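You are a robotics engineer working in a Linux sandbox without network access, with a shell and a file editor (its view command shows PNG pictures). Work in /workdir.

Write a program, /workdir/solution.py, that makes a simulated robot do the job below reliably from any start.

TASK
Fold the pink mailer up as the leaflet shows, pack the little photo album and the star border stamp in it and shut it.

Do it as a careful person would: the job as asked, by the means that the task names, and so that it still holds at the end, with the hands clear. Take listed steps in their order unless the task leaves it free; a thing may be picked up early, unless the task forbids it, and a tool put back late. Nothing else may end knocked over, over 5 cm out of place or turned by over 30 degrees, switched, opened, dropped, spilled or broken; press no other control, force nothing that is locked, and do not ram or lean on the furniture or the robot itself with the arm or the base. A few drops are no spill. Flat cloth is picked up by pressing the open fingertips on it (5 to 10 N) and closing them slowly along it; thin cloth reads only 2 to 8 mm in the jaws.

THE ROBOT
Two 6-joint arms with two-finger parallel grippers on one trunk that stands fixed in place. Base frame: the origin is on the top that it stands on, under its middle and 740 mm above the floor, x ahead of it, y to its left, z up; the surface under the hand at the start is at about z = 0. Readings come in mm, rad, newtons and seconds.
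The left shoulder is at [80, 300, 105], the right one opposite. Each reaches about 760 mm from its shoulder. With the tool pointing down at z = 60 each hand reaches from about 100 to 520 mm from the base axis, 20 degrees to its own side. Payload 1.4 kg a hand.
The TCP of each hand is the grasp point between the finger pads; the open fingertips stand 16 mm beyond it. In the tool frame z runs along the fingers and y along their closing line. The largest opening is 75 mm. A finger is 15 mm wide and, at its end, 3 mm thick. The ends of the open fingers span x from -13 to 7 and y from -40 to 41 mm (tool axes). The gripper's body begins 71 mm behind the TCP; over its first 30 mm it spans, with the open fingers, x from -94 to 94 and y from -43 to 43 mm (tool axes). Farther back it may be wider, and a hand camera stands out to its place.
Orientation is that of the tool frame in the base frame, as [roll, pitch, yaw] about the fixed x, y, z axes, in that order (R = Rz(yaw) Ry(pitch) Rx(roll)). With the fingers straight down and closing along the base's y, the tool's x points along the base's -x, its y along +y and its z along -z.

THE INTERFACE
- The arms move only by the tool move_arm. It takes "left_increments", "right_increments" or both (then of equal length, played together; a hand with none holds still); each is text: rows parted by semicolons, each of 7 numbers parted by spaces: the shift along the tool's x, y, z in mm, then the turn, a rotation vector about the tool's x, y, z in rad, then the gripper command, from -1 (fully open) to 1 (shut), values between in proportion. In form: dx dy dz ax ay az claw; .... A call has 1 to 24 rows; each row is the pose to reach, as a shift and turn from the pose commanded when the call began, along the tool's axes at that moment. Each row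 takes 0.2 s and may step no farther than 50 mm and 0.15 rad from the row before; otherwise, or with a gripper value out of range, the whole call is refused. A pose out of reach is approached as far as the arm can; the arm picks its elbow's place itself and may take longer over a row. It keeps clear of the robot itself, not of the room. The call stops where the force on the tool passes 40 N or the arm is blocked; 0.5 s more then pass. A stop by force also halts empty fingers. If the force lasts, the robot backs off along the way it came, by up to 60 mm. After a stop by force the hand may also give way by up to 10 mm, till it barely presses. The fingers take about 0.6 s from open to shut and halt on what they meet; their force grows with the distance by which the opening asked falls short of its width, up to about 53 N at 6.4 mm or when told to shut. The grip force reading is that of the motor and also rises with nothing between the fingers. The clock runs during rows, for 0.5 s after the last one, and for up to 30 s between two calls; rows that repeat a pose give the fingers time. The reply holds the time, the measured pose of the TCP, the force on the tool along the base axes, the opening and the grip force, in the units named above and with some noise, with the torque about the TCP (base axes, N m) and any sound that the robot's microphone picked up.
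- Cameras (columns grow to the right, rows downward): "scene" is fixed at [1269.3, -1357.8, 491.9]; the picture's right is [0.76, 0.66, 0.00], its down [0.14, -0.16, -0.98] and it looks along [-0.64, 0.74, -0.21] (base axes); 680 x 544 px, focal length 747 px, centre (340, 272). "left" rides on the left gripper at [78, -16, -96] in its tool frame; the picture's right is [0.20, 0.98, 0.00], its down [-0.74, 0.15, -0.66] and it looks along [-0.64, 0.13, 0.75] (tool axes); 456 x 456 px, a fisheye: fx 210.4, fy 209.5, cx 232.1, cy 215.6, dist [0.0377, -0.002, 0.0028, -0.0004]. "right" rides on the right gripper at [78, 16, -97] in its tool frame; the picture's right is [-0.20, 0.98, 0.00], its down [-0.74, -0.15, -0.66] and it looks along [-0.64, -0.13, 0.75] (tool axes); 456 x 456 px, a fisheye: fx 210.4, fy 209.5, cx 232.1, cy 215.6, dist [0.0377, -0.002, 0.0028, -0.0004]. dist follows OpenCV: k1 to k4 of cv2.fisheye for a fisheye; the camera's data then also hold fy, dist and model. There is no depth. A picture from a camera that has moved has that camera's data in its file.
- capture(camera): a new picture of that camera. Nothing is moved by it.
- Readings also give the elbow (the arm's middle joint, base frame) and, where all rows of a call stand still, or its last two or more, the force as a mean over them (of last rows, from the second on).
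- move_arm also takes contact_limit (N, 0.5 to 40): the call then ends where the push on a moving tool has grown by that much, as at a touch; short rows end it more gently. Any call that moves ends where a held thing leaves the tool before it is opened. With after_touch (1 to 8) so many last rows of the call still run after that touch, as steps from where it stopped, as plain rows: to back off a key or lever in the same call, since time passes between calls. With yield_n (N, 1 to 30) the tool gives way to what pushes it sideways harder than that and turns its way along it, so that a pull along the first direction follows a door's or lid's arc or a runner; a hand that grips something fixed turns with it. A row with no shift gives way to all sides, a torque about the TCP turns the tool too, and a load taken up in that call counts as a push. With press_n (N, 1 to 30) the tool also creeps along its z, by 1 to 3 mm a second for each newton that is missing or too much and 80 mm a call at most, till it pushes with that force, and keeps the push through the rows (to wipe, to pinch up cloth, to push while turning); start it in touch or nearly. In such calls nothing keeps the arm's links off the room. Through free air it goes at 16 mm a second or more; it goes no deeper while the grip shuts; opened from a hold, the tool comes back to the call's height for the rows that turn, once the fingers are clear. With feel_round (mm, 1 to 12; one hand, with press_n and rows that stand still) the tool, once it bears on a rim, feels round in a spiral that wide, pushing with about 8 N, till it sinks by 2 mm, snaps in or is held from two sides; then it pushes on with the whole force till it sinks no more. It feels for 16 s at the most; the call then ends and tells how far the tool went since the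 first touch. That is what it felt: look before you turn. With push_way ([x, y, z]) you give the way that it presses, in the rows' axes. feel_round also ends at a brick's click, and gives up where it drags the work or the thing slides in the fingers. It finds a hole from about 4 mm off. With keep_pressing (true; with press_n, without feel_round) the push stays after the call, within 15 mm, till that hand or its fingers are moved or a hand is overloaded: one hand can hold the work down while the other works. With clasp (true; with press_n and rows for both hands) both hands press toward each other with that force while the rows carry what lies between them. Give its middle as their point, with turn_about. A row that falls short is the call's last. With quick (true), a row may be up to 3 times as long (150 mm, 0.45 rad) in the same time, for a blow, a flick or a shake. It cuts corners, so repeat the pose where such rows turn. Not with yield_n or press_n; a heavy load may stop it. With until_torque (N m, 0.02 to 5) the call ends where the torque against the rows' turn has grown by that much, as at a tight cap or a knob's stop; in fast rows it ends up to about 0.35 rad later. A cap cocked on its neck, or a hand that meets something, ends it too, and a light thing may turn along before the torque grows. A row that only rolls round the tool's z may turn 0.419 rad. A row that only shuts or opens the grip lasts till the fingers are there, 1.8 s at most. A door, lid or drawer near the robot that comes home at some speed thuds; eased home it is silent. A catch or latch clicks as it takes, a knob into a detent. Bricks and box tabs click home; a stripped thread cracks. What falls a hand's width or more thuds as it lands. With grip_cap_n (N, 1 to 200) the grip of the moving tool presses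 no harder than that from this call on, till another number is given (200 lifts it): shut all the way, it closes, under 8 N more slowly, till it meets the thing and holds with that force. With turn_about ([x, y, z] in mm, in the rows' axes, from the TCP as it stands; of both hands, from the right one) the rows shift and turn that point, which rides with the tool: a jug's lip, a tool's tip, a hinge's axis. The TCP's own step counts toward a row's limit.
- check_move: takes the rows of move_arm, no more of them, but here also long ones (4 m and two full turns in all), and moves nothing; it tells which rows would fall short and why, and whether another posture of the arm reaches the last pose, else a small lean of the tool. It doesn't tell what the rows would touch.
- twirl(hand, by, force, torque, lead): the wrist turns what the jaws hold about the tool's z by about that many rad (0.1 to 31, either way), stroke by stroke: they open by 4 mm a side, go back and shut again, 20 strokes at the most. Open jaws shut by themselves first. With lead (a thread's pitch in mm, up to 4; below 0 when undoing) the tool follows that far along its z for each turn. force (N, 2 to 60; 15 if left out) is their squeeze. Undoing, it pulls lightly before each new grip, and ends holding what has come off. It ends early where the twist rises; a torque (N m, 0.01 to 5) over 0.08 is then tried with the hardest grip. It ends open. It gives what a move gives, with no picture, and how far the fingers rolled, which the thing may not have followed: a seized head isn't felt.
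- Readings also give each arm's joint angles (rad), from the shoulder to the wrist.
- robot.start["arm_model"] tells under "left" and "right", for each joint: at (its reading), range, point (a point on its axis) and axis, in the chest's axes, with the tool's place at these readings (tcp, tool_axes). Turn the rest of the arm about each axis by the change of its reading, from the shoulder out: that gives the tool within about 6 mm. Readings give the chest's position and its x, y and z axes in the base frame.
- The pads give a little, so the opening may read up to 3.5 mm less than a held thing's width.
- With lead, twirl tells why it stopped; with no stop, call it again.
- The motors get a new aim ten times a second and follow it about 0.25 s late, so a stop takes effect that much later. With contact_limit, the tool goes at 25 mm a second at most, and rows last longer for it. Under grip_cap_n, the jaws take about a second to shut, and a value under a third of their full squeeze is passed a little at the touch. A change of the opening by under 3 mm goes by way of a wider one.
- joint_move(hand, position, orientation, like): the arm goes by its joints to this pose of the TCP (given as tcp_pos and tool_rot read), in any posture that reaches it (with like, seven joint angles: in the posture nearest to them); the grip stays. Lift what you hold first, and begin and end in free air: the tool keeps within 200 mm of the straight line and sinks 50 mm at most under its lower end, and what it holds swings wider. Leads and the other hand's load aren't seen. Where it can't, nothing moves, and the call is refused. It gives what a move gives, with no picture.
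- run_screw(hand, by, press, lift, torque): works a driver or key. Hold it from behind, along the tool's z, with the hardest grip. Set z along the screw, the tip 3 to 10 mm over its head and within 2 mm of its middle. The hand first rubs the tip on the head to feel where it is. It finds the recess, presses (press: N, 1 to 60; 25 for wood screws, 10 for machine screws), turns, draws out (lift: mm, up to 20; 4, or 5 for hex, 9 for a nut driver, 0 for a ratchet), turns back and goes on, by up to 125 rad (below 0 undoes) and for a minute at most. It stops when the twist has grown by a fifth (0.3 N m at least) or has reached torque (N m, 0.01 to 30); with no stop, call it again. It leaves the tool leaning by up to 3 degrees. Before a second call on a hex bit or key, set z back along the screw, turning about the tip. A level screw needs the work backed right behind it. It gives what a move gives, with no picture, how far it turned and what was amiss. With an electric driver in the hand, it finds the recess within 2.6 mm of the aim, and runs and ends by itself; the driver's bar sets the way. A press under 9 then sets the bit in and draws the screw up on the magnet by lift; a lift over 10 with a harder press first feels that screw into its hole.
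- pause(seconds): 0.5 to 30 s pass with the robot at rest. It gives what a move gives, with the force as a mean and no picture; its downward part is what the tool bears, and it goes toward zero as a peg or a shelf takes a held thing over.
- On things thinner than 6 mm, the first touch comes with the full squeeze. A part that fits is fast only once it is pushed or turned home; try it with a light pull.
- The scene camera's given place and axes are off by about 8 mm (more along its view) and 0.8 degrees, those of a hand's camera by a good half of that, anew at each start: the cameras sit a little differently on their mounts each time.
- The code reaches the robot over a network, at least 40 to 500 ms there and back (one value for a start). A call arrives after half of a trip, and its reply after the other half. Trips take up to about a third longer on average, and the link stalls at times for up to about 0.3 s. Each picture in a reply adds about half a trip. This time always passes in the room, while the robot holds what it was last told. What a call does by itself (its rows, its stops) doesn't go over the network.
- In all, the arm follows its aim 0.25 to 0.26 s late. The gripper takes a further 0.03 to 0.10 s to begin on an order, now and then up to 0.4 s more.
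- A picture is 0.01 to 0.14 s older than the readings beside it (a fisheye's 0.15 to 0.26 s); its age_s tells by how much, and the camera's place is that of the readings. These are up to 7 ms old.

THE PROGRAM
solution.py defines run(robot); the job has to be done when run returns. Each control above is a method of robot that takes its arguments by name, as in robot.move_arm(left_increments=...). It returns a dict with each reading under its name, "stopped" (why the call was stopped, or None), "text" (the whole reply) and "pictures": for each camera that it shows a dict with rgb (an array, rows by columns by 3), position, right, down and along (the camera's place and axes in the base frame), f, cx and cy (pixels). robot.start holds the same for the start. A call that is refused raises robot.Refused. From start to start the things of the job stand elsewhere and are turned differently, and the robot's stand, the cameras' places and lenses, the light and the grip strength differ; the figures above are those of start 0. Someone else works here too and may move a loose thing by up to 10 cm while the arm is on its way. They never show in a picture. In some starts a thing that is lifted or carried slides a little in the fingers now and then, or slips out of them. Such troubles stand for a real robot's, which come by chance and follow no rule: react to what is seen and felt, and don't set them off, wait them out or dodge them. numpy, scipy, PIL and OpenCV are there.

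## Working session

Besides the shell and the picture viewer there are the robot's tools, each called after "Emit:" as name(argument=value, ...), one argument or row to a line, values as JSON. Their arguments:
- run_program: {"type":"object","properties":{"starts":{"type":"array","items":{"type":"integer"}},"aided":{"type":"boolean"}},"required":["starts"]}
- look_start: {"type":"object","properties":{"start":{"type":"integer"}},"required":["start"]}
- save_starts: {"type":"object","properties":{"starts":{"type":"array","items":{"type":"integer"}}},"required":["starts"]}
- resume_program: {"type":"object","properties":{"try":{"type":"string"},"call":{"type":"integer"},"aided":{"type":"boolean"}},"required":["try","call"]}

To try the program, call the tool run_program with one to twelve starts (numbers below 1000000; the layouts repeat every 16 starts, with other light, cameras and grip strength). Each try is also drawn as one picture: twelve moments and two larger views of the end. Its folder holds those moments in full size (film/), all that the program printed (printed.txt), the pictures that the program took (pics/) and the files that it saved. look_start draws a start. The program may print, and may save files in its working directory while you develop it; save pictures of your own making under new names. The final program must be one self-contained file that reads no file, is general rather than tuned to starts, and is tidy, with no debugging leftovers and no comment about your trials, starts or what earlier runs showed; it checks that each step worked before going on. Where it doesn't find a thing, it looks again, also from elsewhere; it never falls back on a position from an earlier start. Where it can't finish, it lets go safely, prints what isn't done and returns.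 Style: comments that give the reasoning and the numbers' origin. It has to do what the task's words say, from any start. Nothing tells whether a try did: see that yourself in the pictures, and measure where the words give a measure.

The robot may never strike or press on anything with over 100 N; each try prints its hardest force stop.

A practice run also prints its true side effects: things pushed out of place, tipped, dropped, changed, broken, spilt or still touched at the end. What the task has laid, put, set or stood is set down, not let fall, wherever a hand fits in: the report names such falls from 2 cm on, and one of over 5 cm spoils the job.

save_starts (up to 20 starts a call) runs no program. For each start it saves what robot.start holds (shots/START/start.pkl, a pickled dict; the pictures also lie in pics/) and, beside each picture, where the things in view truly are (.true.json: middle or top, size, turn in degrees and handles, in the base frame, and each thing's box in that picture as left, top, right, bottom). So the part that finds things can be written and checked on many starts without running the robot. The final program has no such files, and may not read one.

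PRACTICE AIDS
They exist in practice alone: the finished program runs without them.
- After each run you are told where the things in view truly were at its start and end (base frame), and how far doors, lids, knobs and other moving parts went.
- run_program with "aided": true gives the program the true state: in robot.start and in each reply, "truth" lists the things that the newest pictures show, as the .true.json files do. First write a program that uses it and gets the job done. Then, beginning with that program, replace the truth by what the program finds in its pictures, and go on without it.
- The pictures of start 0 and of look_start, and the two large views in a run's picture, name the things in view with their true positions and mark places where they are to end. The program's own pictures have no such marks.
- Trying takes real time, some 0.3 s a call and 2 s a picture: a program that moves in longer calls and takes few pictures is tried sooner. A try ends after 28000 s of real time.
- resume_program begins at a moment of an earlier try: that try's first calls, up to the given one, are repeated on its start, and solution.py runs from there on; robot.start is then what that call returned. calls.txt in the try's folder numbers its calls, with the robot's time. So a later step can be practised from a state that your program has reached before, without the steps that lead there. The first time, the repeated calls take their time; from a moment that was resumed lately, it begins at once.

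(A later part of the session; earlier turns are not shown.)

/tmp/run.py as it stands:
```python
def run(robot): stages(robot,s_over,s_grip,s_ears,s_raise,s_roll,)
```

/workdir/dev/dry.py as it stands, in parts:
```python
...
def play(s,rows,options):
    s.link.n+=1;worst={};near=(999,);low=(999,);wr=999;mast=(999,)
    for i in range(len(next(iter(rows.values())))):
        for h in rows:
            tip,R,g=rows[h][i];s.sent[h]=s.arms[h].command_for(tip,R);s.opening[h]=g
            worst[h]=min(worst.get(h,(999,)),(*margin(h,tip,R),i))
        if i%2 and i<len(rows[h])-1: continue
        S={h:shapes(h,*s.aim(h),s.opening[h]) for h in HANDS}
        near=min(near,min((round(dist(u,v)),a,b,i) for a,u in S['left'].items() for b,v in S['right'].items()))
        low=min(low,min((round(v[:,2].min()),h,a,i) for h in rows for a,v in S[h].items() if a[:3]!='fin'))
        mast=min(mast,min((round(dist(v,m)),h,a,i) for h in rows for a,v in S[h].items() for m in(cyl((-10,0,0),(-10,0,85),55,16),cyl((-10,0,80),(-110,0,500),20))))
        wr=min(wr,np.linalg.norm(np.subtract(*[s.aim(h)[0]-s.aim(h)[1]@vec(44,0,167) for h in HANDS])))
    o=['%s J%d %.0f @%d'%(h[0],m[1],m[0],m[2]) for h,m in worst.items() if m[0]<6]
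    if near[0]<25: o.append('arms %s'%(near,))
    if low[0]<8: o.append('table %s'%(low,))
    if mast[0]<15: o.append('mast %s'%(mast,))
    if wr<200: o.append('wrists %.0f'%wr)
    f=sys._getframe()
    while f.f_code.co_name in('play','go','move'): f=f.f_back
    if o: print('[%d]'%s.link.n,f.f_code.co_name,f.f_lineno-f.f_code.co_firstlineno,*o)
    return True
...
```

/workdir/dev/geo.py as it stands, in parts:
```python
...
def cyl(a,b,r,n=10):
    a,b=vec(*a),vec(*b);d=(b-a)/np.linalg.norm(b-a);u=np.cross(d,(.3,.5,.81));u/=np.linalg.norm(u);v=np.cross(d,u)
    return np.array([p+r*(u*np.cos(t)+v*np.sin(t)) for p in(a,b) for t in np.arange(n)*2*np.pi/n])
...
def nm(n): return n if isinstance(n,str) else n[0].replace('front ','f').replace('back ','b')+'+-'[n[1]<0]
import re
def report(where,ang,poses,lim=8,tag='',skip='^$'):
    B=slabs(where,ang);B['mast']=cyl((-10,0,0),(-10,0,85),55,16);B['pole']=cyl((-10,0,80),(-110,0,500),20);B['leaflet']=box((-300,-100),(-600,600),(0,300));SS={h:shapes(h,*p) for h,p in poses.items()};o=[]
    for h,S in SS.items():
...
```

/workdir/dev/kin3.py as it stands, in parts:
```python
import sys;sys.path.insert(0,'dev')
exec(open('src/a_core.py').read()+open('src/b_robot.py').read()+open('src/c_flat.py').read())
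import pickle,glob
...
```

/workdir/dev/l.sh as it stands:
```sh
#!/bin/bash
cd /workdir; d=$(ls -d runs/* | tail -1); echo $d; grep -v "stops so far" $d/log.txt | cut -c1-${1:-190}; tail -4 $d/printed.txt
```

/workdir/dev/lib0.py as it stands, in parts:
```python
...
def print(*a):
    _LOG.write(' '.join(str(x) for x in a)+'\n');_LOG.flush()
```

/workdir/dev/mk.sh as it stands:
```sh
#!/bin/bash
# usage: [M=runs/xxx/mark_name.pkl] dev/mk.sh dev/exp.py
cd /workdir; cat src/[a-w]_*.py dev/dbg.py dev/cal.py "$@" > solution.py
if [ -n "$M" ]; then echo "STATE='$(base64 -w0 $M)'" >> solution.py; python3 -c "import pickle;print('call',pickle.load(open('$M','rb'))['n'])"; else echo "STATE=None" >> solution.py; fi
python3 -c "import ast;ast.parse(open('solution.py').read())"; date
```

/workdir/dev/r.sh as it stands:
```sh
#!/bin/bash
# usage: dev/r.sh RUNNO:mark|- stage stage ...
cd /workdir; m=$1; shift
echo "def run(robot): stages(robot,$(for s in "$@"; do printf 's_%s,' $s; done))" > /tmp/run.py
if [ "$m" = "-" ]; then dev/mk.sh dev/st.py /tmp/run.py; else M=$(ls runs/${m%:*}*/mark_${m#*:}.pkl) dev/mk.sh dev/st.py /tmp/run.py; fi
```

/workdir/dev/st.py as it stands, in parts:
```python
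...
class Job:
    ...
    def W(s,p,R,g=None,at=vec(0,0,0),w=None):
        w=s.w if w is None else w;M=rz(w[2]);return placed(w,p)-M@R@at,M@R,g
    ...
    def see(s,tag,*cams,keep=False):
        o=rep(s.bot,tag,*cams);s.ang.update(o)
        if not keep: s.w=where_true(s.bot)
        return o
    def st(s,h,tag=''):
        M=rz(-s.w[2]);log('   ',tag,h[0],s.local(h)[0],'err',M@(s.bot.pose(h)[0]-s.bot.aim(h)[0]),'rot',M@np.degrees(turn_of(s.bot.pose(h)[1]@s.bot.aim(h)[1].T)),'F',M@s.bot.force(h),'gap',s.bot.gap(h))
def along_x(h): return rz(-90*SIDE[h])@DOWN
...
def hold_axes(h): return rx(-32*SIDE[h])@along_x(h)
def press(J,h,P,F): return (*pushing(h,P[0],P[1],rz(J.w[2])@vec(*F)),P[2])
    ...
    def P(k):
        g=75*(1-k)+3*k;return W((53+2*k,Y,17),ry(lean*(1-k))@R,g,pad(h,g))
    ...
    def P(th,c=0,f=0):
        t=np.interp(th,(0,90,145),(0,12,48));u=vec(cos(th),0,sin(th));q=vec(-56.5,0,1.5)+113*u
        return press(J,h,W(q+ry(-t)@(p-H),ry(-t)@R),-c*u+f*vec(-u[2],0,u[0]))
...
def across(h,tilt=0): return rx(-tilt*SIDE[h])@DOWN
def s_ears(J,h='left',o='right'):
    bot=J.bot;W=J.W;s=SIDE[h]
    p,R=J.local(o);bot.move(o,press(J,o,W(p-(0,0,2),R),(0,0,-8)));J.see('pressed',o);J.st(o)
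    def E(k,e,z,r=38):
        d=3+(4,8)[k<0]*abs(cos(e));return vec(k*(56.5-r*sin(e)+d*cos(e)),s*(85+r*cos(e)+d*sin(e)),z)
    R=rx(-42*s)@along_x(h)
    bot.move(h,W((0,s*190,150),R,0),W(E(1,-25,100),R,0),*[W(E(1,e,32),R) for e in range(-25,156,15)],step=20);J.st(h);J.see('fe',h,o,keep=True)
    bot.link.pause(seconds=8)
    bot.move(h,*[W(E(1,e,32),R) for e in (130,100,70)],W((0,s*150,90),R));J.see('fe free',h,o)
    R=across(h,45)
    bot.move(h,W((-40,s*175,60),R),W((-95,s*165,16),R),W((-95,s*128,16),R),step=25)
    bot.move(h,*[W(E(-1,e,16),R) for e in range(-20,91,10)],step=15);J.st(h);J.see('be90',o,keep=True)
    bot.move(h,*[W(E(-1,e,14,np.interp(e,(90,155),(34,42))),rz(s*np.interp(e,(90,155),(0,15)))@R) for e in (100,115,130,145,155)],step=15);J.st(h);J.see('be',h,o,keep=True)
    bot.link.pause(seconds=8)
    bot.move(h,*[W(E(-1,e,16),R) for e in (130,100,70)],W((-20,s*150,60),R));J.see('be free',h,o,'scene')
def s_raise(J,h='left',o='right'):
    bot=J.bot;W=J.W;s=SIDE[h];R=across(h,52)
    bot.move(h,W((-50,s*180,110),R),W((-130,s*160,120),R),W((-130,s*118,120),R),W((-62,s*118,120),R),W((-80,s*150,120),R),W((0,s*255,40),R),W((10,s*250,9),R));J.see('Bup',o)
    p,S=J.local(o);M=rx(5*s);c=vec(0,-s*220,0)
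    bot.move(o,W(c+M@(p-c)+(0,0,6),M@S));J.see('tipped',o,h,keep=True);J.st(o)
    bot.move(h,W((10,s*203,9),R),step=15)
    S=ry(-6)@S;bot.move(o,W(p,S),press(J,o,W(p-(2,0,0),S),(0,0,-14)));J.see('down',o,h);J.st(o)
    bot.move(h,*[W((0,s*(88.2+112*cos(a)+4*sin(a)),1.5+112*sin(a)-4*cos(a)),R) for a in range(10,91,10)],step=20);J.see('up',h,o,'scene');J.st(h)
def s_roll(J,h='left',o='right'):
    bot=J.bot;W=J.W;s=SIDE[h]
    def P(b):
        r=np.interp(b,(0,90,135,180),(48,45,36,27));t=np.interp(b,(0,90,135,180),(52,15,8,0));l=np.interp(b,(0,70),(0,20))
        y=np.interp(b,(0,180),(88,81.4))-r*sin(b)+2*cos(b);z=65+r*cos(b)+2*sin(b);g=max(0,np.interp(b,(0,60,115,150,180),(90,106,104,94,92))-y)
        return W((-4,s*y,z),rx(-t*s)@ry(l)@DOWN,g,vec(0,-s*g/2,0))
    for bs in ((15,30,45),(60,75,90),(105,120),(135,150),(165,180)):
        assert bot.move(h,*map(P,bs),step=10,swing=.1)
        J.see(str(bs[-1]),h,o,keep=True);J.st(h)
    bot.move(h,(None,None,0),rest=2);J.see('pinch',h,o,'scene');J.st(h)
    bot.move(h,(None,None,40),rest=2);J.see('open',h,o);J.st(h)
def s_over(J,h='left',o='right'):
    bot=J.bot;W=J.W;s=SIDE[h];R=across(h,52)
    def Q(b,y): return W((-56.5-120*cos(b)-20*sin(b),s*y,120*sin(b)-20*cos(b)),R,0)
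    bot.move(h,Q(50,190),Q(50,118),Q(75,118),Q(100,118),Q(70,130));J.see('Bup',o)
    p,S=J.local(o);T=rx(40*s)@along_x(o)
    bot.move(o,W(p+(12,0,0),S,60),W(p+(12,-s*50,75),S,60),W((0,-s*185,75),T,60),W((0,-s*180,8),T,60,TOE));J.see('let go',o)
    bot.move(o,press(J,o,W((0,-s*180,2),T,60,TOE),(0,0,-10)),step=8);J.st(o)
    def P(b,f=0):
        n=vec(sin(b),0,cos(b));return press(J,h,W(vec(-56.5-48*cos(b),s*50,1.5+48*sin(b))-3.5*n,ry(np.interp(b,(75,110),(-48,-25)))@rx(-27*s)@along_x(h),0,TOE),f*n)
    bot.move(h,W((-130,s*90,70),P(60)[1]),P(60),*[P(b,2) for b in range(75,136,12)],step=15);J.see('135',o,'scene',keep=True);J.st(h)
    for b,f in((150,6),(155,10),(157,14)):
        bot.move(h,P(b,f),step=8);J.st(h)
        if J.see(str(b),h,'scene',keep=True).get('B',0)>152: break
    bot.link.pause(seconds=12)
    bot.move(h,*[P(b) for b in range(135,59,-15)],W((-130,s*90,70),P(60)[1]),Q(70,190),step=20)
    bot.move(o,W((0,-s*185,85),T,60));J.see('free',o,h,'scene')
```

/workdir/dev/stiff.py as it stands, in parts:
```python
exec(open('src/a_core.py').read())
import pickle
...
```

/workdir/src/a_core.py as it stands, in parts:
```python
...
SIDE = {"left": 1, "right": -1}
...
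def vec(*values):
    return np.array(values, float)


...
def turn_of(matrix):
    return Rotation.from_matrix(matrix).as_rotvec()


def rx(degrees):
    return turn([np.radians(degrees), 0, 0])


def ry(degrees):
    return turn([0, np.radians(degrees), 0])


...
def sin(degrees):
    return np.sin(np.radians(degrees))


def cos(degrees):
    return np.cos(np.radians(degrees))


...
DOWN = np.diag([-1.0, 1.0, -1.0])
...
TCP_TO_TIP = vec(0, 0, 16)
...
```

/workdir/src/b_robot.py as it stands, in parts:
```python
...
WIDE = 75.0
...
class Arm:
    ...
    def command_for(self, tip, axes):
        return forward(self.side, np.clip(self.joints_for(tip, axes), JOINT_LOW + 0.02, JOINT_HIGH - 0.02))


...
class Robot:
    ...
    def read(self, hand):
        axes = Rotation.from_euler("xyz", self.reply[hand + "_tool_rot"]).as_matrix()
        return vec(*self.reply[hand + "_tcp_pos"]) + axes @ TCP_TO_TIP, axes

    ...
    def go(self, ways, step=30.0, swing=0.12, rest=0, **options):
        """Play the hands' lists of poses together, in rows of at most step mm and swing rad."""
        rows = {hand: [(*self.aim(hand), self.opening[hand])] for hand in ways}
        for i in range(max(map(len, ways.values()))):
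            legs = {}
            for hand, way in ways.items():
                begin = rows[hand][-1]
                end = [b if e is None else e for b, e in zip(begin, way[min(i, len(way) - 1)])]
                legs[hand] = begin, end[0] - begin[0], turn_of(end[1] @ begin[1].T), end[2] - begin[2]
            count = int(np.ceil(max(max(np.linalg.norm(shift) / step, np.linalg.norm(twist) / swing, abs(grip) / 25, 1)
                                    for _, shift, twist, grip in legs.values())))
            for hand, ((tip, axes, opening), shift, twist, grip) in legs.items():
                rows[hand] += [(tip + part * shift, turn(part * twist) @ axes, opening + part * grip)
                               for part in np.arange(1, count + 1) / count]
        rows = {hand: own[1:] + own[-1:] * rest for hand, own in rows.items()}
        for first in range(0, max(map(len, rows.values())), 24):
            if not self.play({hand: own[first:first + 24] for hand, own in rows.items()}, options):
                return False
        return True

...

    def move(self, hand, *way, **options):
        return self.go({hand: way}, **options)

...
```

```bash
cd /workdir; python3 - <<'E'
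s=open('dev/dry.py').read()
s=s.replace("for a,v in S[h].items() for m in(cyl(","for a,v in S[h].items() if a not in('upper','fore') for m in(S[h]['upper'],cyl((60,300*SIDE[h],0),(60,300*SIDE[h],130),45),cyl(").replace("mast[0]<15","mast[0]<28")
open('dev/dry.py','w').write(s)
s=open('dev/st.py').read()
s=s.replace("""s=SIDE[h];R=across(h,52)
    def Q(b,y): return W((-56.5-120*cos(b)-20*sin(b),s*y,120*sin(b)-20*cos(b)),R,0)
    bot.move(h,Q(50,190),Q(50,118),Q(75,118),Q(100,118),Q(70,130))""","""s=SIDE[h]
    def Q(b,y): M=ry(b-90);return W(vec(-56.5,0,1.5)+M@vec(-6,s*y,120),M@rx(-45*s)@along_x(h),0)
    bot.move(h,Q(52,150),Q(52,112),Q(75,112),Q(100,112),Q(66,112))""")
s=s.replace("W((-130,s*90,70),P(60)[1]),Q(70,190)","Q(60,112),Q(70,160)").replace("bot.move(h,W((-130,s*90,70),P(60)[1]),P(60)","bot.move(h,P(60)")
s=s.replace("W((-40,s*175,60),R),W((-95,s*165,16),R),W((-95,s*128,16),R)","W((-30,s*155,40),R),W((-84,s*148,16),R),W((-84,s*128,16),R)")
s=s.replace("""W((-50,s*180,110),R),W((-130,s*160,120),R),W((-130,s*118,120),R),W((-62,s*118,120),R),W((-80,s*150,120),R),W((0,s*255,40),R)""","W((10,s*250,40),R)")
open('dev/st.py','w').write(s)
E
dev/r.sh 027:back over grip ears raise roll; python3 dev/dry.py
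```

```text
call 106
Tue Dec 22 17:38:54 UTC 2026
== s_over
[107] s_over 3 l J4 5 @0 mast (1, 'left', 'cam', 8)
== s_grip
== s_ears
== s_raise
== s_roll
```

```bash
cd /workdir; sed -i 's/Q(52,150),Q(52,112)/Q(54,112)/' dev/st.py; dev/r.sh 027:back over grip ears raise roll; python3 dev/dry.py
```

```text
call 106
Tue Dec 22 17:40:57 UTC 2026
== s_over
[107] s_over 3 l J4 5 @0 mast (18, 'left', 'cam', 8)
== s_grip
== s_ears
== s_raise
== s_roll
```

Emit:
resume_program(
  try="027_start11",
  call=106,
  aided=true,
)

```text
start 11: the program ran to its end; ended at 301 s after 74 calls; force stops 0; side effects: swap box front is still touched; swap box right side is still touched; swap box right inner is still touched; picture: runs/034_start11/film.png
truly, at the start (base frame, mm): pink mailer middle [224.0, -24.0, 2.0], turned 68.0 degrees; little photo album middle [201.0, -413.0, 10.0], turned 134.0 degrees; pink mailer inside top [220.0, -22.0, 3.0], turned 68.0 degrees; star border stamp middle [283.0, 299.0, 11.0], turned 151.0 degrees; pink mailer right inner wall middle [295.0, 151.0, 2.0], turned to 0.0 degrees (shut 90.0, open 0.0); pink mailer right wall top middle [282.0, 120.0, 2.0], turned to 0.0 degrees (shut 90.0, open 0.0); pink mailer right outer wall middle [269.0, 87.0, 2.0], turned to -0.0 degrees (shut 90.0, open 0.0); pink mailer right front ear middle [345.0, 45.0, 2.0], turned to -0.0 degrees (shut 90.0, open 0.0); pink mailer right back ear middle [185.0, 111.0, 2.0], turned to 0.0 degrees (shut 90.0, open 0.0); pink mailer left inner wall middle [152.0, -199.0, 2.0], turned to 0.0 degrees (shut 90.0, open 0.0); pink mailer left wall top middle [165.0, -167.0, 2.0], turned to 0.0 degrees (shut 90.0, open 0.0); pink mailer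 left front ear middle [262.0, -158.0, 2.0], turned to -0.0 degrees (shut 90.0, open 0.0); pink mailer right lid wing middle [100.0, 135.0, 2.0], turned to 0.0 degrees (shut 90.0, open 0.0); pink mailer left outer wall middle [178.0, -135.0, 2.0], turned to -0.0 degrees (shut 90.0, open 0.0); pink mailer front wall middle [305.0, -57.0, 2.0], turned to 0.0 degrees (shut 90.0, open 0.0); pink mailer back wall middle [142.0, 10.0, 2.0], turned to -0.0 degrees (shut 90.0, open 0.0)
truly, at the end (base frame, mm): pink mailer middle [280.0, -1.0, 2.0], turned 86.0 degrees; little photo album middle [201.0, -413.0, 10.0], turned 134.0 degrees; pink mailer inside top [276.0, -1.0, 3.0], turned 86.0 degrees; star border stamp middle [283.0, 299.0, 11.0], turned 151.0 degrees; pink mailer right wall top middle [285.0, 84.0, 67.0], turned to 64.0 degrees (shut 90.0, open 0.0); pink mailer right inner wall middle [284.0, 75.0, 38.0], turned to 105.3 degrees (shut 90.0, open 0.0); pink mailer right outer wall middle [285.0, 87.0, 34.0], turned to 90.0 degrees (shut 90.0, open 0.0); pink mailer right back ear middle [249.0, 86.0, 35.0], turned to 89.6 degrees (shut 90.0, open 0.0); pink mailer left front ear middle [328.0, -115.0, 32.0], turned to 0.4 degrees (shut 90.0, open 0.0); pink mailer front wall middle [335.0, -5.0, 33.0], turned to 91.4 degrees (shut 90.0, open 0.0); pink mailer left outer wall middle [272.0, -121.0, 2.0], turned to 0.8 degrees (shut 90.0, open 0.0); pink mailer right lid wing middle [214.0, 103.0, 119.0], turned to 1.3 degrees (shut 90.0, open 0.0); pink mailer back wall middle [219.0, 3.0, 33.0], turned to 82.3 degrees (shut 90.0, open 0.0); pink mailer left wall top middle [269.0, -156.0, 2.0], turned to 0.6 degrees (shut 90.0, open 0.0); pink mailer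 lid middle [207.0, 3.0, 119.0], turned to 0.3 degrees (shut 90.0, open 0.0); pink mailer left back ear middle [206.0, -106.0, 30.0], turned to -14.2 degrees (shut 90.0, open 0.0)
truly, parts that move: pink mailer right inner wall turns from 90 (shut) to 0 (open) degrees: 0 at the start, 0 to 108.8 on the way, 105.3 at the end; pink mailer right wall top turns from 90 (shut) to 0 (open) degrees: 0 at the start, 0 to 68.5 on the way, 64 at the end; pink mailer right outer wall turns from 90 (shut) to 0 (open) degrees: -0 at the start, -0 to 90.3 on the way, 90 at the end; pink mailer right front ear turns from 90 (shut) to 0 (open) degrees: -0 at the start, -0 to 145.1 on the way, 89.7 at the end; pink mailer right back ear turns from 90 (shut) to 0 (open) degrees: 0 at the start, -30.1 to 144.4 on the way, 89.6 at the end; pink mailer left inner wall turns from 90 (shut) to 0 (open) degrees: 0 at the start, 0 to 0.5 on the way, 0.4 at the end; pink mailer left wall top turns from 90 (shut) to 0 (open) degrees: 0 at the start, -0.4 to 0.6 on the way, 0.6 at the end; pink mailer left front ear turns from 90 (shut) to 0 (open) degrees: -0 at the start, -0 to 0.6 on the way, 0.4 at the end
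```

```bash
cd /workdir; dev/l.sh
```

```text
runs/034_start11
== s_over
[108] Bup B=80 F=84 L=1 box=289,-1,3,0,2 w+=2
[110] let go B=76 box=279,1,2,-1,0 w+=2
     r [   5.3 -179.1    7. ] err [10.8  7.1  8.5] rot [ 2.5 -2.3 -0. ] F [ 3.1 -5.7 19.3] gap 59.3
[114] 135 B=134 box=279,1,2,-2,0 w+=1
     l [-26.7  43.9  40.7] err [-2.  -1.7  0.1] rot [-0.6  0.6  0.1] F [-1.9  1.8  1.2] gap 0.0
     l [-13.8  44.5  35.8] err [ 4.3 -6.8  8.4] rot [-1.8 -1.6  0.1] F [-4.6  2.5 12.5] gap 0.0
[117] 150 B=140 be+=-6 be-=-6 box=288,0,2,-5,0 w+=1
     l [-11.8  44.8  32.5] err [  7.1 -12.5  13. ] rot [-3.  -2.3 -0.2] F [-7.6  1.6 16.5] gap 0.0
[120] 155 B=144 be+=-14 be-=-14 box=288,0,2,-5,0 w+=1
     l [-10.7  45.3  28.7] err [ 10.4 -18.2  14.8] rot [-4.3 -2.9 -0.5] F [-5.8  2.  16.9] gap 0.0
[123] 157 B=146 be+=-22 be-=-22 box=288,0,2,-5,0 w+=1
[129] free be+=-14 be-=-14 box=287,0,2,-5,0 w+=1
MARK over 129
== s_grip
     r [ 55.8 -54.6  19.1] err [-0.7  3.4  2.2] rot [ 1.1  0.5 -0.3] F [2.  0.6 3.6] gap 4.2
     r [ 54.9 -54.   18.6] err [-1.6  4.1  1.7] rot [ 1.1  0.5 -0.3] F [0.4 0.  5.6] gap 2.0
[133] gripped B=83 F=88 be+=-14 be-=-14 box=283,1,2,-4,0 w+=1
MARK grip 133
== s_ears
[135] pressed B=83 F=89 be+=-14 be-=-14 box=283,1,2,-4,0 w+=1
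     r [ 57.  -56.1  17.4] err [ 5.4 10.5  8.5] rot [ 2.7 -1.4  0.7] F [ 1.7 -0.9 14.6] gap 2.0
     l [29.7 56.7 30.9] err [-4.7  3.3 -1.1] rot [0.6 0.9 0. ] F [-1.6  1.9 -0.7] gap 0.0
[139] fe B=83 F=89 be+=-14 be-=-14 box=283,1,2,-4,0 fe+=144 w+=1
[143] fe free B=83 F=89 be+=-14 be-=-14 box=284,1,2,-4,0 fe+=86 w+=1
     l [-19.8  89.6  14.7] err [-1.3  1.6 -1.3] rot [ 0.4  0.2 -0.2] F [-2.3  1.4  0.9] gap 0.0
[146] be90 B=88 F=90 be+=83 be-=-14 box=287,-2,2,-3,0 fe+=86 w+=1
     l [-27.6  52.5  13.3] err [ 1.9  1.3 -0.7] rot [ 0.3 -0.4  0.2] F [ 2.8  0.3 -0.3] gap 0.0
[149] be B=82 F=90 be+=144 box=287,-2,2,-3,0 fe+=92 w+=1
[154] be free B=82 F=90 be+=86 be-=-14 box=287,-1,2,-3,0 fe+=85 w+=1
MARK ears 154
== s_raise
[156] Bup B=82 F=90 be-=-14 box=287,-1,2,-3,0 fe+=85
[159] tipped B=82 F=84 be-=-14 box=285,-2,15,-4,7 fe+=85 out-=2
     r [ 55.2 -59.5  35.6] err [-0.3 -1.3 -1.9] rot [-0.6  0.  -0.6] F [ 0.  -0.5 -0.4] gap 2.0
[163] down B=82 F=92 be+=86 be-=-14 box=283,-2,2,-4,0 fe+=85 in+=7 out+=4 top+=8
     r [ 53.5 -57.1  16.7] err [12.9 18.6 14.9] rot [ 5.1 -2.3 -0.8] F [ 6.  -0.7 19.7] gap 2.5
[167] up F=92 be+=88 be-=-14 box=281,-1,2,-4,0 fe+=89 in+=7 out+=83 top+=8 w+=1
     l [  3.2  92.3 111.2] err [ 1.1  0.9 -2.3] rot [ 0.5 -0.3  0.2] F [0.4 1.2 0.3] gap 0.0
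MARK raise 167
== s_roll
[170] 45 B=82 F=92 be+=90 box=281,-1,2,-4,0 fe+=90 in+=13 out+=90 top+=32 w+=1
     l [-5.3 72.6 89.6] err [-1.3 -1.9  3.3] rot [-1.2 -0.2  0.1] F [-0.6  1.3  1.5] gap 47.7
[173] 90 B=82 F=92 be+=90 box=281,-1,2,-4,0 fe+=90 in+=18 out+=90 top+=67 w+=1
     l [-6.2 68.2 62.4] err [-2.2 -3.   3.8] rot [-1.4  0.5  0.2] F [-1.5 -0.3  1.8] gap 64.7
[176] 120 B=82 F=92 be+=90 box=281,-1,2,-4,0 fe+=90 in+=24 out+=90 top+=68 w+=1
     l [-7.4 66.8 57. ] err [-3.4 -8.5 14.6] rot [-4.2  1.7  1.1] F [ 6.2  4.6 17.4] gap 54.2
[179] 150 B=82 F=91 be+=90 box=280,-1,2,-4,0 fe+=90 in+=75 out+=90 top+=66 w+=1
     l [-8.9 76.8 41.5] err [-4.9 -2.3  5.4] rot [-1.   1.3  0.3] F [-0.3  0.2  2.9] gap 27.5
   [180] stopped in row 2 (left hand): the held thing left the tool; the commanded pose is now the measured one
FAIL Failed('cut short') [('s_roll', 643), ('move', 263), ('go', 239)]
```

```bash
cd /workdir; python3 - <<'E'
s=open('dev/st.py').read()
s=s.replace("""W((10,s*250,40),R)""","""W((-50,s*160,115),R),W((-105,s*145,120),R),W((-105,s*118,120),R),W((-58,s*118,120),R),W((-75,s*150,120),R),W((10,s*250,40),R)""")
s=s.replace("S=ry(-6)@S;bot.move(o,W(p,S),press(J,o,W(p-(2,0,0),S),(0,0,-14)))","S=ry(2)@hold_axes(o);bot.move(o,W(p,S),press(J,o,W(p,S),(0,0,-10)))")
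open('dev/st.py','w').write(s)
s=open('src/b_robot.py').read()
old=s[s.index("        for first in range(0, max("):s.index("    def move(self")]
new='''        while any(rows.values()):
            done = self.play({hand: own[:24] for hand, own in rows.items()}, options)
            if not done:
                return False
            rows = {hand: own[done:] for hand, own in rows.items()}
        return True

    def play(self, rows, options):
        """Send the rows and tell how many of them are behind us; 0 where something was in the way."""
        texts = {}
        for hand, own in rows.items():
            origin, frame = self.sent[hand]
            lines = []
            for tip, axes, opening in own:
                tip, axes = self.sent[hand] = self.arms[hand].command_for(tip, axes)
                self.opening[hand] = opening
                row = *frame.T @ (tip - axes @ TCP_TO_TIP - origin) + TCP_TO_TIP, *turn_of(frame.T @ axes)
                lines.append(" ".join("%.5f" % value for value in (*row, np.clip(1 - 2 * opening / WIDE, -1, 1))))
            texts[hand + "_increments"] = "; ".join(lines)
        self.reply = self.link.move_arm(**texts, **options)
'''
print(old[-520:])
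E
grep -rh "out of reach\|stopped in" runs/*/log.txt runs/*/printed.txt | sed 's/[0-9.]\+/N/g' | sort | uniq -c | sort -rn | cut -c1-260 | head; grep -n "out of reach" -B1 -A1 runs/031*/calls.txt | cut -c1-200 | head
```

```text
, -1, 1))))
            texts[hand + "_increments"] = "; ".join(lines)
        self.reply = self.link.move_arm(**texts, **options)
        cut_short = bool(self.reply["stopped"]) or "out of reach" in self.reply["text"]
        if cut_short:
            # The robot then commands about the pose where it stands.
            self.sent.update({hand: self.read(hand) for hand in rows
                              if self.reply["stopped"] or hand + " hand out of reach" in self.reply["text"]})
        return not cut_short


     11    [N] stopped in row N (right hand): the force on the tool passed its limit at N N (the readings are from after the stop); the commanded pose is now the measured one
      8    [N] right hand out of reach, approached as far as the arm can: row N (row N: the arm would meet the other arm; short by N mm and N rad)
      5    [N] left hand out of reach, approached as far as the arm can: row N (row N: the arm would meet the robot's body; short by N mm and N rad)
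      2    [N] stopped in row N (left hand): the force on the tool passed its limit at N N (the readings are from after the stop); the commanded pose is now the measured one
      1    [N] stopped in row N (left hand): the held thing left the tool; the commanded pose is now the measured one
      1    [N] left hand out of reach, approached as far as the arm can: row N (row N: the arm would meet the other arm; short by N mm and N rad)
```

```bash
cd /workdir; python3 - <<'E'
s=open('src/b_robot.py').read()
a=s.index("        for first in range(0, max(");b=s.index("    def move(self")
new='''        while any(rows.values()):
            done = self.play({hand: own[:24] for hand, own in rows.items()}, options)
            if not done:
                return False
            rows = {hand: own[done:] for hand, own in rows.items()}
        return True

    def play(self, rows, options):
        """Send rows and tell how many of them are done; 0 where something was in the way."""
        texts = {}
        for hand, own in rows.items():
            origin, frame = self.sent[hand]
            lines = []
            for tip, axes, opening in own:
                tip, axes = self.sent[hand] = self.arms[hand].command_for(tip, axes)
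                self.opening[hand] = opening
                row = *frame.T @ (tip - axes @ TCP_TO_TIP - origin) + TCP_TO_TIP, *turn_of(frame.T @ axes)
                lines.append(" ".join("%.5f" % value for value in (*row, np.clip(1 - 2 * opening / WIDE, -1, 1))))
            texts[hand + "_increments"] = "; ".join(lines)
        self.reply = self.link.move_arm(**texts, **options)
        text, stopped = self.reply["text"], self.reply["stopped"]
        cut_short = [hand for hand in rows if stopped or hand + " hand out of reach" in text]
        # The robot then commands about the pose where it stands.
        self.sent.update({hand: self.read(hand) for hand in cut_short})
        # Card that only brushes past both fingers counts as a held thing that has left them.
        brushed = re.search(r"stopped in row (\\d+).*held thing left", text)
        return max(1, int(brushed[1]) - 1) if brushed else 0 if cut_short else len(lines)

'''
open('src/b_robot.py','w').write(s[:a]+new+s[b:])
s=open('src/a_core.py').read()
open('src/a_core.py','w').write('import re\n\n'+s)
s=open('dev/dry.py').read().replace("    return True\nRobot.play","    return 24\nRobot.play");open('dev/dry.py','w').write(s)
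s=open('dev/st.py').read().replace("J.see('pinch',h,o,'scene');J.st(h)","J.see('pinch',h,o,'scene');J.st(h);J.st(o)");open('dev/st.py','w').write(s)
E
dev/r.sh 034:ears raise roll; python3 dev/dry.py
```

```text
call 154
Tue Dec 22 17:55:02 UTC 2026
== s_raise
== s_roll
```

Emit:
resume_program(
  try="034_start11",
  call=154,
  aided=true,
)

```text
start 11: the program ran to its end; ended at 307 s after 35 calls; force stops 0; side effects: swap box front is still touched; swap box right inner is still touched; picture: runs/035_start11/film.png
truly, at the start (base frame, mm): pink mailer middle [224.0, -24.0, 2.0], turned 68.0 degrees; little photo album middle [201.0, -413.0, 10.0], turned 134.0 degrees; pink mailer inside top [220.0, -22.0, 3.0], turned 68.0 degrees; star border stamp middle [283.0, 299.0, 11.0], turned 151.0 degrees; pink mailer right inner wall middle [295.0, 151.0, 2.0], turned to 0.0 degrees (shut 90.0, open 0.0); pink mailer right wall top middle [282.0, 120.0, 2.0], turned to 0.0 degrees (shut 90.0, open 0.0); pink mailer right outer wall middle [269.0, 87.0, 2.0], turned to -0.0 degrees (shut 90.0, open 0.0); pink mailer right front ear middle [345.0, 45.0, 2.0], turned to -0.0 degrees (shut 90.0, open 0.0); pink mailer right back ear middle [185.0, 111.0, 2.0], turned to 0.0 degrees (shut 90.0, open 0.0); pink mailer left inner wall middle [152.0, -199.0, 2.0], turned to 0.0 degrees (shut 90.0, open 0.0); pink mailer left wall top middle [165.0, -167.0, 2.0], turned to 0.0 degrees (shut 90.0, open 0.0); pink mailer left front ear middle [262.0, -158.0, 2.0], turned to -0.0 degrees (shut 90.0, open 0.0); pink mailer right lid wing middle [100.0, 135.0, 2.0], turned to 0.0 degrees (shut 90.0, open 0.0); pink mailer left outer wall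 middle [178.0, -135.0, 2.0], turned to -0.0 degrees (shut 90.0, open 0.0); pink mailer front wall middle [305.0, -57.0, 2.0], turned to 0.0 degrees (shut 90.0, open 0.0); pink mailer back wall middle [142.0, 10.0, 2.0], turned to -0.0 degrees (shut 90.0, open 0.0)
truly, at the end (base frame, mm): pink mailer middle [283.0, -2.0, 2.0], turned 87.0 degrees; little photo album middle [201.0, -413.0, 10.0], turned 134.0 degrees; pink mailer inside top [279.0, -2.0, 3.0], turned 87.0 degrees; star border stamp middle [283.0, 299.0, 11.0], turned 150.0 degrees; pink mailer right wall top middle [288.0, 85.0, 65.0], turned to 89.4 degrees (shut 90.0, open 0.0); pink mailer right inner wall middle [286.0, 60.0, 42.0], turned to 49.5 degrees (shut 90.0, open 0.0); pink mailer right outer wall middle [288.0, 87.0, 33.0], turned to 88.0 degrees (shut 90.0, open 0.0); pink mailer right back ear middle [254.0, 85.0, 33.0], turned to 89.2 degrees (shut 90.0, open 0.0); pink mailer left front ear middle [335.0, -115.0, 32.0], turned to 0.6 degrees (shut 90.0, open 0.0); pink mailer front wall middle [341.0, -5.0, 33.0], turned to 86.9 degrees (shut 90.0, open 0.0); pink mailer left outer wall middle [277.0, -122.0, 2.0], turned to 0.6 degrees (shut 90.0, open 0.0); pink mailer right lid wing middle [225.0, 101.0, 120.0], turned to 1.1 degrees (shut 90.0, open 0.0); pink mailer back wall middle [224.0, 1.0, 33.0], turned to 85.9 degrees (shut 90.0, open 0.0); pink mailer left wall top middle [275.0, -157.0, 2.0], turned to 0.6 degrees (shut 90.0, open 0.0); pink mailer lid middle [219.0, 1.0, 119.0], turned to 0.9 degrees (shut 90.0, open 0.0); pink mailer left back ear middle [213.0, -108.0, 31.0], turned to -14.2 degrees (shut 90.0, open 0.0)
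truly, parts that move: pink mailer right inner wall turns from 90 (shut) to 0 (open) degrees: 0 at the start, 0 to 62.7 on the way, 49.5 at the end; pink mailer right wall top turns from 90 (shut) to 0 (open) degrees: 0 at the start, 0 to 98.8 on the way, 89.4 at the end; pink mailer right outer wall turns from 90 (shut) to 0 (open) degrees: -0 at the start, -0 to 90.4 on the way, 88 at the end; pink mailer right front ear turns from 90 (shut) to 0 (open) degrees: -0 at the start, -0 to 145.1 on the way, 89.5 at the end; pink mailer right back ear turns from 90 (shut) to 0 (open) degrees: 0 at the start, -30.1 to 144.4 on the way, 89.2 at the end; pink mailer left inner wall turns from 90 (shut) to 0 (open) degrees: 0 at the start, 0 to 0.5 on the way, 0.4 at the end; pink mailer left wall top turns from 90 (shut) to 0 (open) degrees: 0 at the start, -0.4 to 0.6 on the way, 0.6 at the end; pink mailer left front ear turns from 90 (shut) to 0 (open) degrees: -0 at the start, -0 to 0.6 on the way, 0.6 at the end
```

```bash
cd /workdir; dev/l.sh
```

```text
runs/035_start11
== s_raise
[156] Bup B=89 F=90 be-=-14 box=287,-1,2,-3,0 fe+=85
[159] tipped B=86 F=83 be-=-14 box=285,-1,16,-4,8 fe+=85 out-=2
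     r [ 55.  -58.8  36.7] err [-0.4 -0.7 -0.9] rot [-0.6 -0.  -0.5] F [2.6 1.4 1.3] gap 2.0
[163] down B=86 F=87 be+=86 be-=-14 box=284,-2,2,-4,0 fe+=85 in+=4 out+=8 top+=5
     r [ 57.9 -55.7  17. ] err [ 4.7 10.8  8.3] rot [ 3.3 -0.9 -0.5] F [-1.  -2.3  9.4] gap 2.0
[167] up F=87 L=1 be+=88 be-=-14 box=282,-3,2,-3,0 fe+=89 in+=6 out+=83 top+=7 w+=1
     l [  4.4  93.9 112.1] err [ 0.8  0.7 -1.4] rot [ 0.2 -0.3 -0.4] F [ 1.6  1.1 -1. ] gap 0.0
MARK raise 167
== s_roll
[170] 45 B=86 F=87 L=1 be+=90 box=282,-3,2,-3,0 fe+=90 in+=13 out+=90 top+=33 w+=1
     l [-5.2 72.  89.1] err [-1.2 -2.5  2.8] rot [-1.3  0.4  0.1] F [-0.1  0.4  1.2] gap 47.6
[173] 90 B=86 F=87 L=1 be+=89 box=282,-3,2,-3,0 fe+=89 in+=12 out+=89 top+=75 w+=1
     l [-5.8 68.6 62.2] err [-1.8 -2.6  3.7] rot [-1.5  0.1  0.2] F [-1.4  0.4  1.2] gap 64.9
[176] 120 B=86 F=87 L=1 be+=89 box=282,-3,2,-3,0 fe+=89 in+=22 out+=85 top+=90 w+=1
     l [-6.4 72.1 48. ] err [-2.4 -3.1  5.6] rot [-1.3  1.   0.4] F [-2.5  0.1  2.1] gap 54.1
[179] 150 B=86 F=87 L=1 be+=90 box=282,-3,2,-3,0 fe+=90 in+=42 out+=90 top+=99 w+=1
     l [-7.5 77.5 40.8] err [-3.5 -1.6  4.7] rot [-0.9  1.1  0.3] F [-0.6  0.8  3. ] gap 27.4
[182] 180 B=86 F=87 L=1 be+=90 box=283,-2,2,-3,0 fe+=90 in+=62 out+=90 top+=98 w+=1
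     l [-6.7 83.2 40.3] err [-2.7 -2.5  2.3] rot [-1.4  0.8 -0.6] F [-0.4  2.1 -0.5] gap 16.9
[186] pinch B=86 F=87 L=1 be+=90 be-=-14 box=283,-2,2,-3,0 fe+=90 in+=63 out+=90 top+=98 w+=1
     l [-7.6 82.3 40.2] err [-2.6 -2.4  2.2] rot [-1.2  1.  -0.7] F [-2.7  4.8 -0.6] gap 16.4
     r [ 57.6 -56.6  17. ] err [ 4.6 10.7  8.3] rot [ 3.4 -1.   0.1] F [ 0.1 -3.3 10.2] gap 2.0
[189] open B=86 F=87 be+=89 be-=-14 box=283,-2,2,-3,0 in+=50 out+=88 top+=89 w+=1
     l [-7.5 80.4 41. ] err [-2.4 -4.3  3. ] rot [-2.1  1.1 -0.7] F [ 1.8 -0.9  0. ] gap 39.9
MARK roll 189
```

```bash
cd /workdir; python3 - <<'E'
s=open('dev/st.py').read()
a=s.index("    for bs in ((15,30,45)");b=s.index("def s_over")
s=s[:a]+'''    bot.move(h,*map(P,range(15,136,15)),step=10,swing=.1);J.see('135',h,o,keep=True);J.st(h)
    def Q(t,g): return W((-7+25*np.tan(np.radians(20)),s*90.5,63),rx(t*s)@ry(20)@DOWN,g,vec(0,s*g/2,-25/cos(20)))
    bot.move(h,Q(11,42),Q(11,28),step=10,swing=.1);J.see('28',h,o,keep=True);J.st(h)
    bot.move(h,Q(11,22),Q(8,17),Q(5,12),Q(2,8),Q(1,4),rest=1);J.see('pinch',h,o,'scene');J.st(h);J.st(o)
    bot.move(h,Q(3,10),Q(5,14),Q(0,40),rest=2);J.see('open',h,o);J.st(h)
'''+s[b:]
s=s.replace("(52,15,8,0)","(52,15,0,0)")
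open('dev/st.py','w').write(s)
E
dev/r.sh 035:raise roll; python3 dev/dry.py
```

```text
call 167
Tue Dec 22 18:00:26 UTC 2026
== s_roll
[168] s_roll 6 wrists 188
[171] s_roll 8 l J4 -0 @1 wrists 164
[174] s_roll 9 l J4 0 @0 wrists 167
[178] s_roll 10 l J4 5 @1 wrists 180
```

```bash
cd /workdir; sed -i "/wr<200/d" dev/dry.py; sed -i 's/Q(11,42),Q(11,28)/Q(8,40),Q(9,27)/; s/Q(11,22),Q(8,17),Q(5,12),Q(2,8),Q(1,4)/Q(9,21),Q(6,16),Q(3,12),Q(0,8),Q(-1,4)/' dev/st.py; dev/r.sh 035:raise roll; python3 dev/dry.py
```

```text
call 167
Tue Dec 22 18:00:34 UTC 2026
== s_roll
[171] s_roll 8 l J4 2 @2
[174] s_roll 9 l J4 2 @0
[178] s_roll 10 l J4 5 @1
```

Emit:
resume_program(
  try="035_start11",
  call=167,
  aided=true,
)

```text
start 11: the program ran to its end; ended at 304 s after 13 calls; force stops 0; side effects: swap box front is still touched; swap box right side is still touched; swap box right inner is still touched; picture: runs/036_start11/film.png
truly, at the start (base frame, mm): pink mailer middle [224.0, -24.0, 2.0], turned 68.0 degrees; little photo album middle [201.0, -413.0, 10.0], turned 134.0 degrees; pink mailer inside top [220.0, -22.0, 3.0], turned 68.0 degrees; star border stamp middle [283.0, 299.0, 11.0], turned 151.0 degrees; pink mailer right inner wall middle [295.0, 151.0, 2.0], turned to 0.0 degrees (shut 90.0, open 0.0); pink mailer right wall top middle [282.0, 120.0, 2.0], turned to 0.0 degrees (shut 90.0, open 0.0); pink mailer right outer wall middle [269.0, 87.0, 2.0], turned to -0.0 degrees (shut 90.0, open 0.0); pink mailer right front ear middle [345.0, 45.0, 2.0], turned to -0.0 degrees (shut 90.0, open 0.0); pink mailer right back ear middle [185.0, 111.0, 2.0], turned to 0.0 degrees (shut 90.0, open 0.0); pink mailer left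 inner wall middle [152.0, -199.0, 2.0], turned to 0.0 degrees (shut 90.0, open 0.0); pink mailer left wall top middle [165.0, -167.0, 2.0], turned to 0.0 degrees (shut 90.0, open 0.0); pink mailer left front ear middle [262.0, -158.0, 2.0], turned to -0.0 degrees (shut 90.0, open 0.0); pink mailer right lid wing middle [100.0, 135.0, 2.0], turned to 0.0 degrees (shut 90.0, open 0.0); pink mailer left outer wall middle [178.0, -135.0, 2.0], turned to -0.0 degrees (shut 90.0, open 0.0); pink mailer front wall middle [305.0, -57.0, 2.0], turned to 0.0 degrees (shut 90.0, open 0.0); pink mailer back wall middle [142.0, 10.0, 2.0], turned to -0.0 degrees (shut 90.0, open 0.0)
truly, at the end (base frame, mm): pink mailer middle [282.0, -3.0, 2.0], turned 88.0 degrees; little photo album middle [201.0, -413.0, 10.0], turned 134.0 degrees; pink mailer inside top [278.0, -3.0, 3.0], turned 88.0 degrees; star border stamp middle [283.0, 299.0, 11.0], turned 150.0 degrees; pink mailer right inner wall middle [285.0, 61.0, 45.0], turned to 73.0 degrees (shut 90.0, open 0.0); pink mailer right wall top middle [286.0, 85.0, 66.0], turned to 65.5 degrees (shut 90.0, open 0.0); pink mailer right outer wall middle [286.0, 87.0, 33.0], turned to 87.1 degrees (shut 90.0, open 0.0); pink mailer right back ear middle [252.0, 84.0, 33.0], turned to 89.1 degrees (shut 90.0, open 0.0); pink mailer right front ear middle [319.0, 81.0, 33.0], turned to 89.2 degrees (shut 90.0, open 0.0); pink mailer left front ear middle [335.0, -115.0, 32.0], turned to 0.6 degrees (shut 90.0, open 0.0); pink mailer front wall middle [340.0, -5.0, 33.0], turned to 86.7 degrees (shut 90.0, open 0.0); pink mailer left outer wall middle [277.0, -123.0, 2.0], turned to 0.6 degrees (shut 90.0, open 0.0); pink mailer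 right lid wing middle [223.0, 100.0, 120.0], turned to 1.1 degrees (shut 90.0, open 0.0); pink mailer back wall middle [223.0, -1.0, 33.0], turned to 86.2 degrees (shut 90.0, open 0.0); pink mailer left wall top middle [276.0, -158.0, 2.0], turned to 0.6 degrees (shut 90.0, open 0.0); pink mailer lid middle [219.0, 0.0, 119.0], turned to 1.1 degrees (shut 90.0, open 0.0)
truly, parts that move: pink mailer right inner wall turns from 90 (shut) to 0 (open) degrees: 0 at the start, 0 to 113.3 on the way, 73 at the end; pink mailer right wall top turns from 90 (shut) to 0 (open) degrees: 0 at the start, 0 to 98.1 on the way, 65.5 at the end; pink mailer right outer wall turns from 90 (shut) to 0 (open) degrees: -0 at the start, -0 to 90.2 on the way, 87.1 at the end; pink mailer right front ear turns from 90 (shut) to 0 (open) degrees: -0 at the start, -0 to 89.7 on the way, 89.2 at the end; pink mailer right back ear turns from 90 (shut) to 0 (open) degrees: 0 at the start, 0 to 89.9 on the way, 89.1 at the end; pink mailer left inner wall turns from 90 (shut) to 0 (open) degrees: 0 at the start, 0 to 0.4 on the way, 0.4 at the end; pink mailer left wall top turns from 90 (shut) to 0 (open) degrees: 0 at the start, -0.3 to 0.6 on the way, 0.6 at the end; pink mailer left front ear turns from 90 (shut) to 0 (open) degrees: -0 at the start, -0 to 0.6 on the way, 0.6 at the end
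```

```bash
cd /workdir; dev/l.sh
```

```text
runs/036_start11
== s_roll
[170] 135 B=86 F=87 L=1 be+=90 box=282,-3,2,-3,0 fe+=89 in+=26 out+=88 top+=98 w+=1
     l [-6.6 74.5 44.9] err [-2.5 -2.7  3.9] rot [-1.1  1.   0. ] F [-2.1  1.1  2.4] gap 42.0
[173] 28 B=86 F=87 L=1 be+=90 box=282,-3,2,-2,0 fe+=90 in+=59 out+=90 top+=97 w+=1
     l [-9.6 81.5 39.5] err [-2.6  0.4  3.3] rot [-0.1  0.6 -0.5] F [-1.   1.7  2.1] gap 25.0
[177] pinch B=86 F=87 L=1 be+=90 be-=-14 box=282,-3,2,-2,0 fe+=90 in+=113 out+=90 top+=67 w+=1
     l [-8.2 87.3 41.8] err [-2.7 -0.9  3.7] rot [0.1 1.  0.5] F [ 0.4 -2.8  5.5] gap 8.7
     r [ 57.2 -56.8  16.8] err [ 4.4 10.4  8.1] rot [ 3.2 -1.   0.3] F [-0.3 -2.2 11.2] gap 2.0
[180] open B=86 F=87 L=1 be+=89 be-=-14 box=282,-3,2,-2,0 fe+=89 in+=73 out+=87 top+=66 w+=1
     l [-8.3 73.6 38.4] err [-1.3  3.1  0.4] rot [0.7 0.2 0. ] F [ 1.5 -0.6 -1. ] gap 40.2
MARK roll 180
```

```bash
cd /workdir; python3 - <<'E'
s=open('dev/st.py').read()
a=s.index("    bot.move(h,Q(9,21)");b=s.index("def s_over")
s=s[:a]+'''    for t,cap in((9,14),(5,14),(1,14),(1,9),(1,6),(6,9),(9,9)):
        bot.move(h,(*Q(t,10+t*.45)[:2],0),rest=3,swing=.03,grip_cap_n=cap);J.see('pinch %d %d'%(t,cap),h,keep=True);J.st(h)
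    bot.move(h,Q(0,40),rest=2,grip_cap_n=200);J.see('open',h,o);J.st(h)
'''+s[b:]
open('dev/st.py','w').write(s)
E
dev/r.sh 035:raise roll
```

```text
call 167
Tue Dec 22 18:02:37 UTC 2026
```

Emit:
resume_program(
  try="035_start11",
  call=167,
  aided=true,
)

```text
start 11: the program ran to its end; ended at 314 s after 23 calls; force stops 0; side effects: swap box front is still touched; swap box right side is still touched; swap box right inner is still touched; picture: runs/037_start11/film.png
truly, at the start (base frame, mm): pink mailer middle [224.0, -24.0, 2.0], turned 68.0 degrees; little photo album middle [201.0, -413.0, 10.0], turned 134.0 degrees; pink mailer inside top [220.0, -22.0, 3.0], turned 68.0 degrees; star border stamp middle [283.0, 299.0, 11.0], turned 151.0 degrees; pink mailer right inner wall middle [295.0, 151.0, 2.0], turned to 0.0 degrees (shut 90.0, open 0.0); pink mailer right wall top middle [282.0, 120.0, 2.0], turned to 0.0 degrees (shut 90.0, open 0.0); pink mailer right outer wall middle [269.0, 87.0, 2.0], turned to -0.0 degrees (shut 90.0, open 0.0); pink mailer right front ear middle [345.0, 45.0, 2.0], turned to -0.0 degrees (shut 90.0, open 0.0); pink mailer right back ear middle [185.0, 111.0, 2.0], turned to 0.0 degrees (shut 90.0, open 0.0); pink mailer left inner wall middle [152.0, -199.0, 2.0], turned to 0.0 degrees (shut 90.0, open 0.0); pink mailer left wall top middle [165.0, -167.0, 2.0], turned to 0.0 degrees (shut 90.0, open 0.0); pink mailer left front ear middle [262.0, -158.0, 2.0], turned to -0.0 degrees (shut 90.0, open 0.0); pink mailer right lid wing middle [100.0, 135.0, 2.0], turned to 0.0 degrees (shut 90.0, open 0.0); pink mailer left outer wall middle [178.0, -135.0, 2.0], turned to -0.0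 degrees (shut 90.0, open 0.0); pink mailer front wall middle [305.0, -57.0, 2.0], turned to 0.0 degrees (shut 90.0, open 0.0); pink mailer back wall middle [142.0, 10.0, 2.0], turned to -0.0 degrees (shut 90.0, open 0.0)
truly, at the end (base frame, mm): pink mailer middle [282.0, -3.0, 2.0], turned 87.0 degrees; little photo album middle [201.0, -413.0, 10.0], turned 134.0 degrees; pink mailer inside top [278.0, -2.0, 3.0], turned 87.0 degrees; star border stamp middle [283.0, 299.0, 11.0], turned 150.0 degrees; pink mailer right inner wall middle [285.0, 58.0, 45.0], turned to 59.8 degrees (shut 90.0, open 0.0); pink mailer right wall top middle [286.0, 84.0, 65.0], turned to 75.6 degrees (shut 90.0, open 0.0); pink mailer right outer wall middle [286.0, 86.0, 33.0], turned to 88.6 degrees (shut 90.0, open 0.0); pink mailer right back ear middle [252.0, 84.0, 33.0], turned to 89.3 degrees (shut 90.0, open 0.0); pink mailer right front ear middle [319.0, 81.0, 33.0], turned to 89.3 degrees (shut 90.0, open 0.0); pink mailer left front ear middle [335.0, -115.0, 32.0], turned to 0.6 degrees (shut 90.0, open 0.0); pink mailer front wall middle [340.0, -5.0, 33.0], turned to 86.8 degrees (shut 90.0, open 0.0); pink mailer left outer wall middle [277.0, -122.0, 2.0], turned to 0.6 degrees (shut 90.0, open 0.0); pink mailer back wall middle [224.0, 0.0, 33.0], turned to 86.2 degrees (shut 90.0, open 0.0); pink mailer right lid wing middle [224.0, 100.0, 120.0], turned to 1.1 degrees (shut 90.0, open 0.0); pink mailer left wall top middle [275.0, -157.0, 2.0], turned to 0.6 degrees (shut 90.0, open 0.0); pink mailer lid middle [219.0, 0.0, 119.0], turned to 1.0 degrees (shut 90.0, open 0.0)
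truly, parts that move: pink mailer right inner wall turns from 90 (shut) to 0 (open) degrees: 0 at the start, 0 to 80.2 on the way, 59.8 at the end; pink mailer right wall top turns from 90 (shut) to 0 (open) degrees: 0 at the start, 0 to 97.7 on the way, 75.6 at the end; pink mailer right outer wall turns from 90 (shut) to 0 (open) degrees: -0 at the start, -0 to 90.4 on the way, 88.6 at the end; pink mailer right front ear turns from 90 (shut) to 0 (open) degrees: -0 at the start, -0 to 90.6 on the way, 89.3 at the end; pink mailer right back ear turns from 90 (shut) to 0 (open) degrees: 0 at the start, 0 to 90.6 on the way, 89.3 at the end; pink mailer left inner wall turns from 90 (shut) to 0 (open) degrees: 0 at the start, 0 to 0 on the way, 0 at the end; pink mailer left wall top turns from 90 (shut) to 0 (open) degrees: 0 at the start, 0 to 0.6 on the way, 0.6 at the end; pink mailer left front ear turns from 90 (shut) to 0 (open) degrees: -0 at the start, -0 to 0.6 on the way, 0.6 at the end
```

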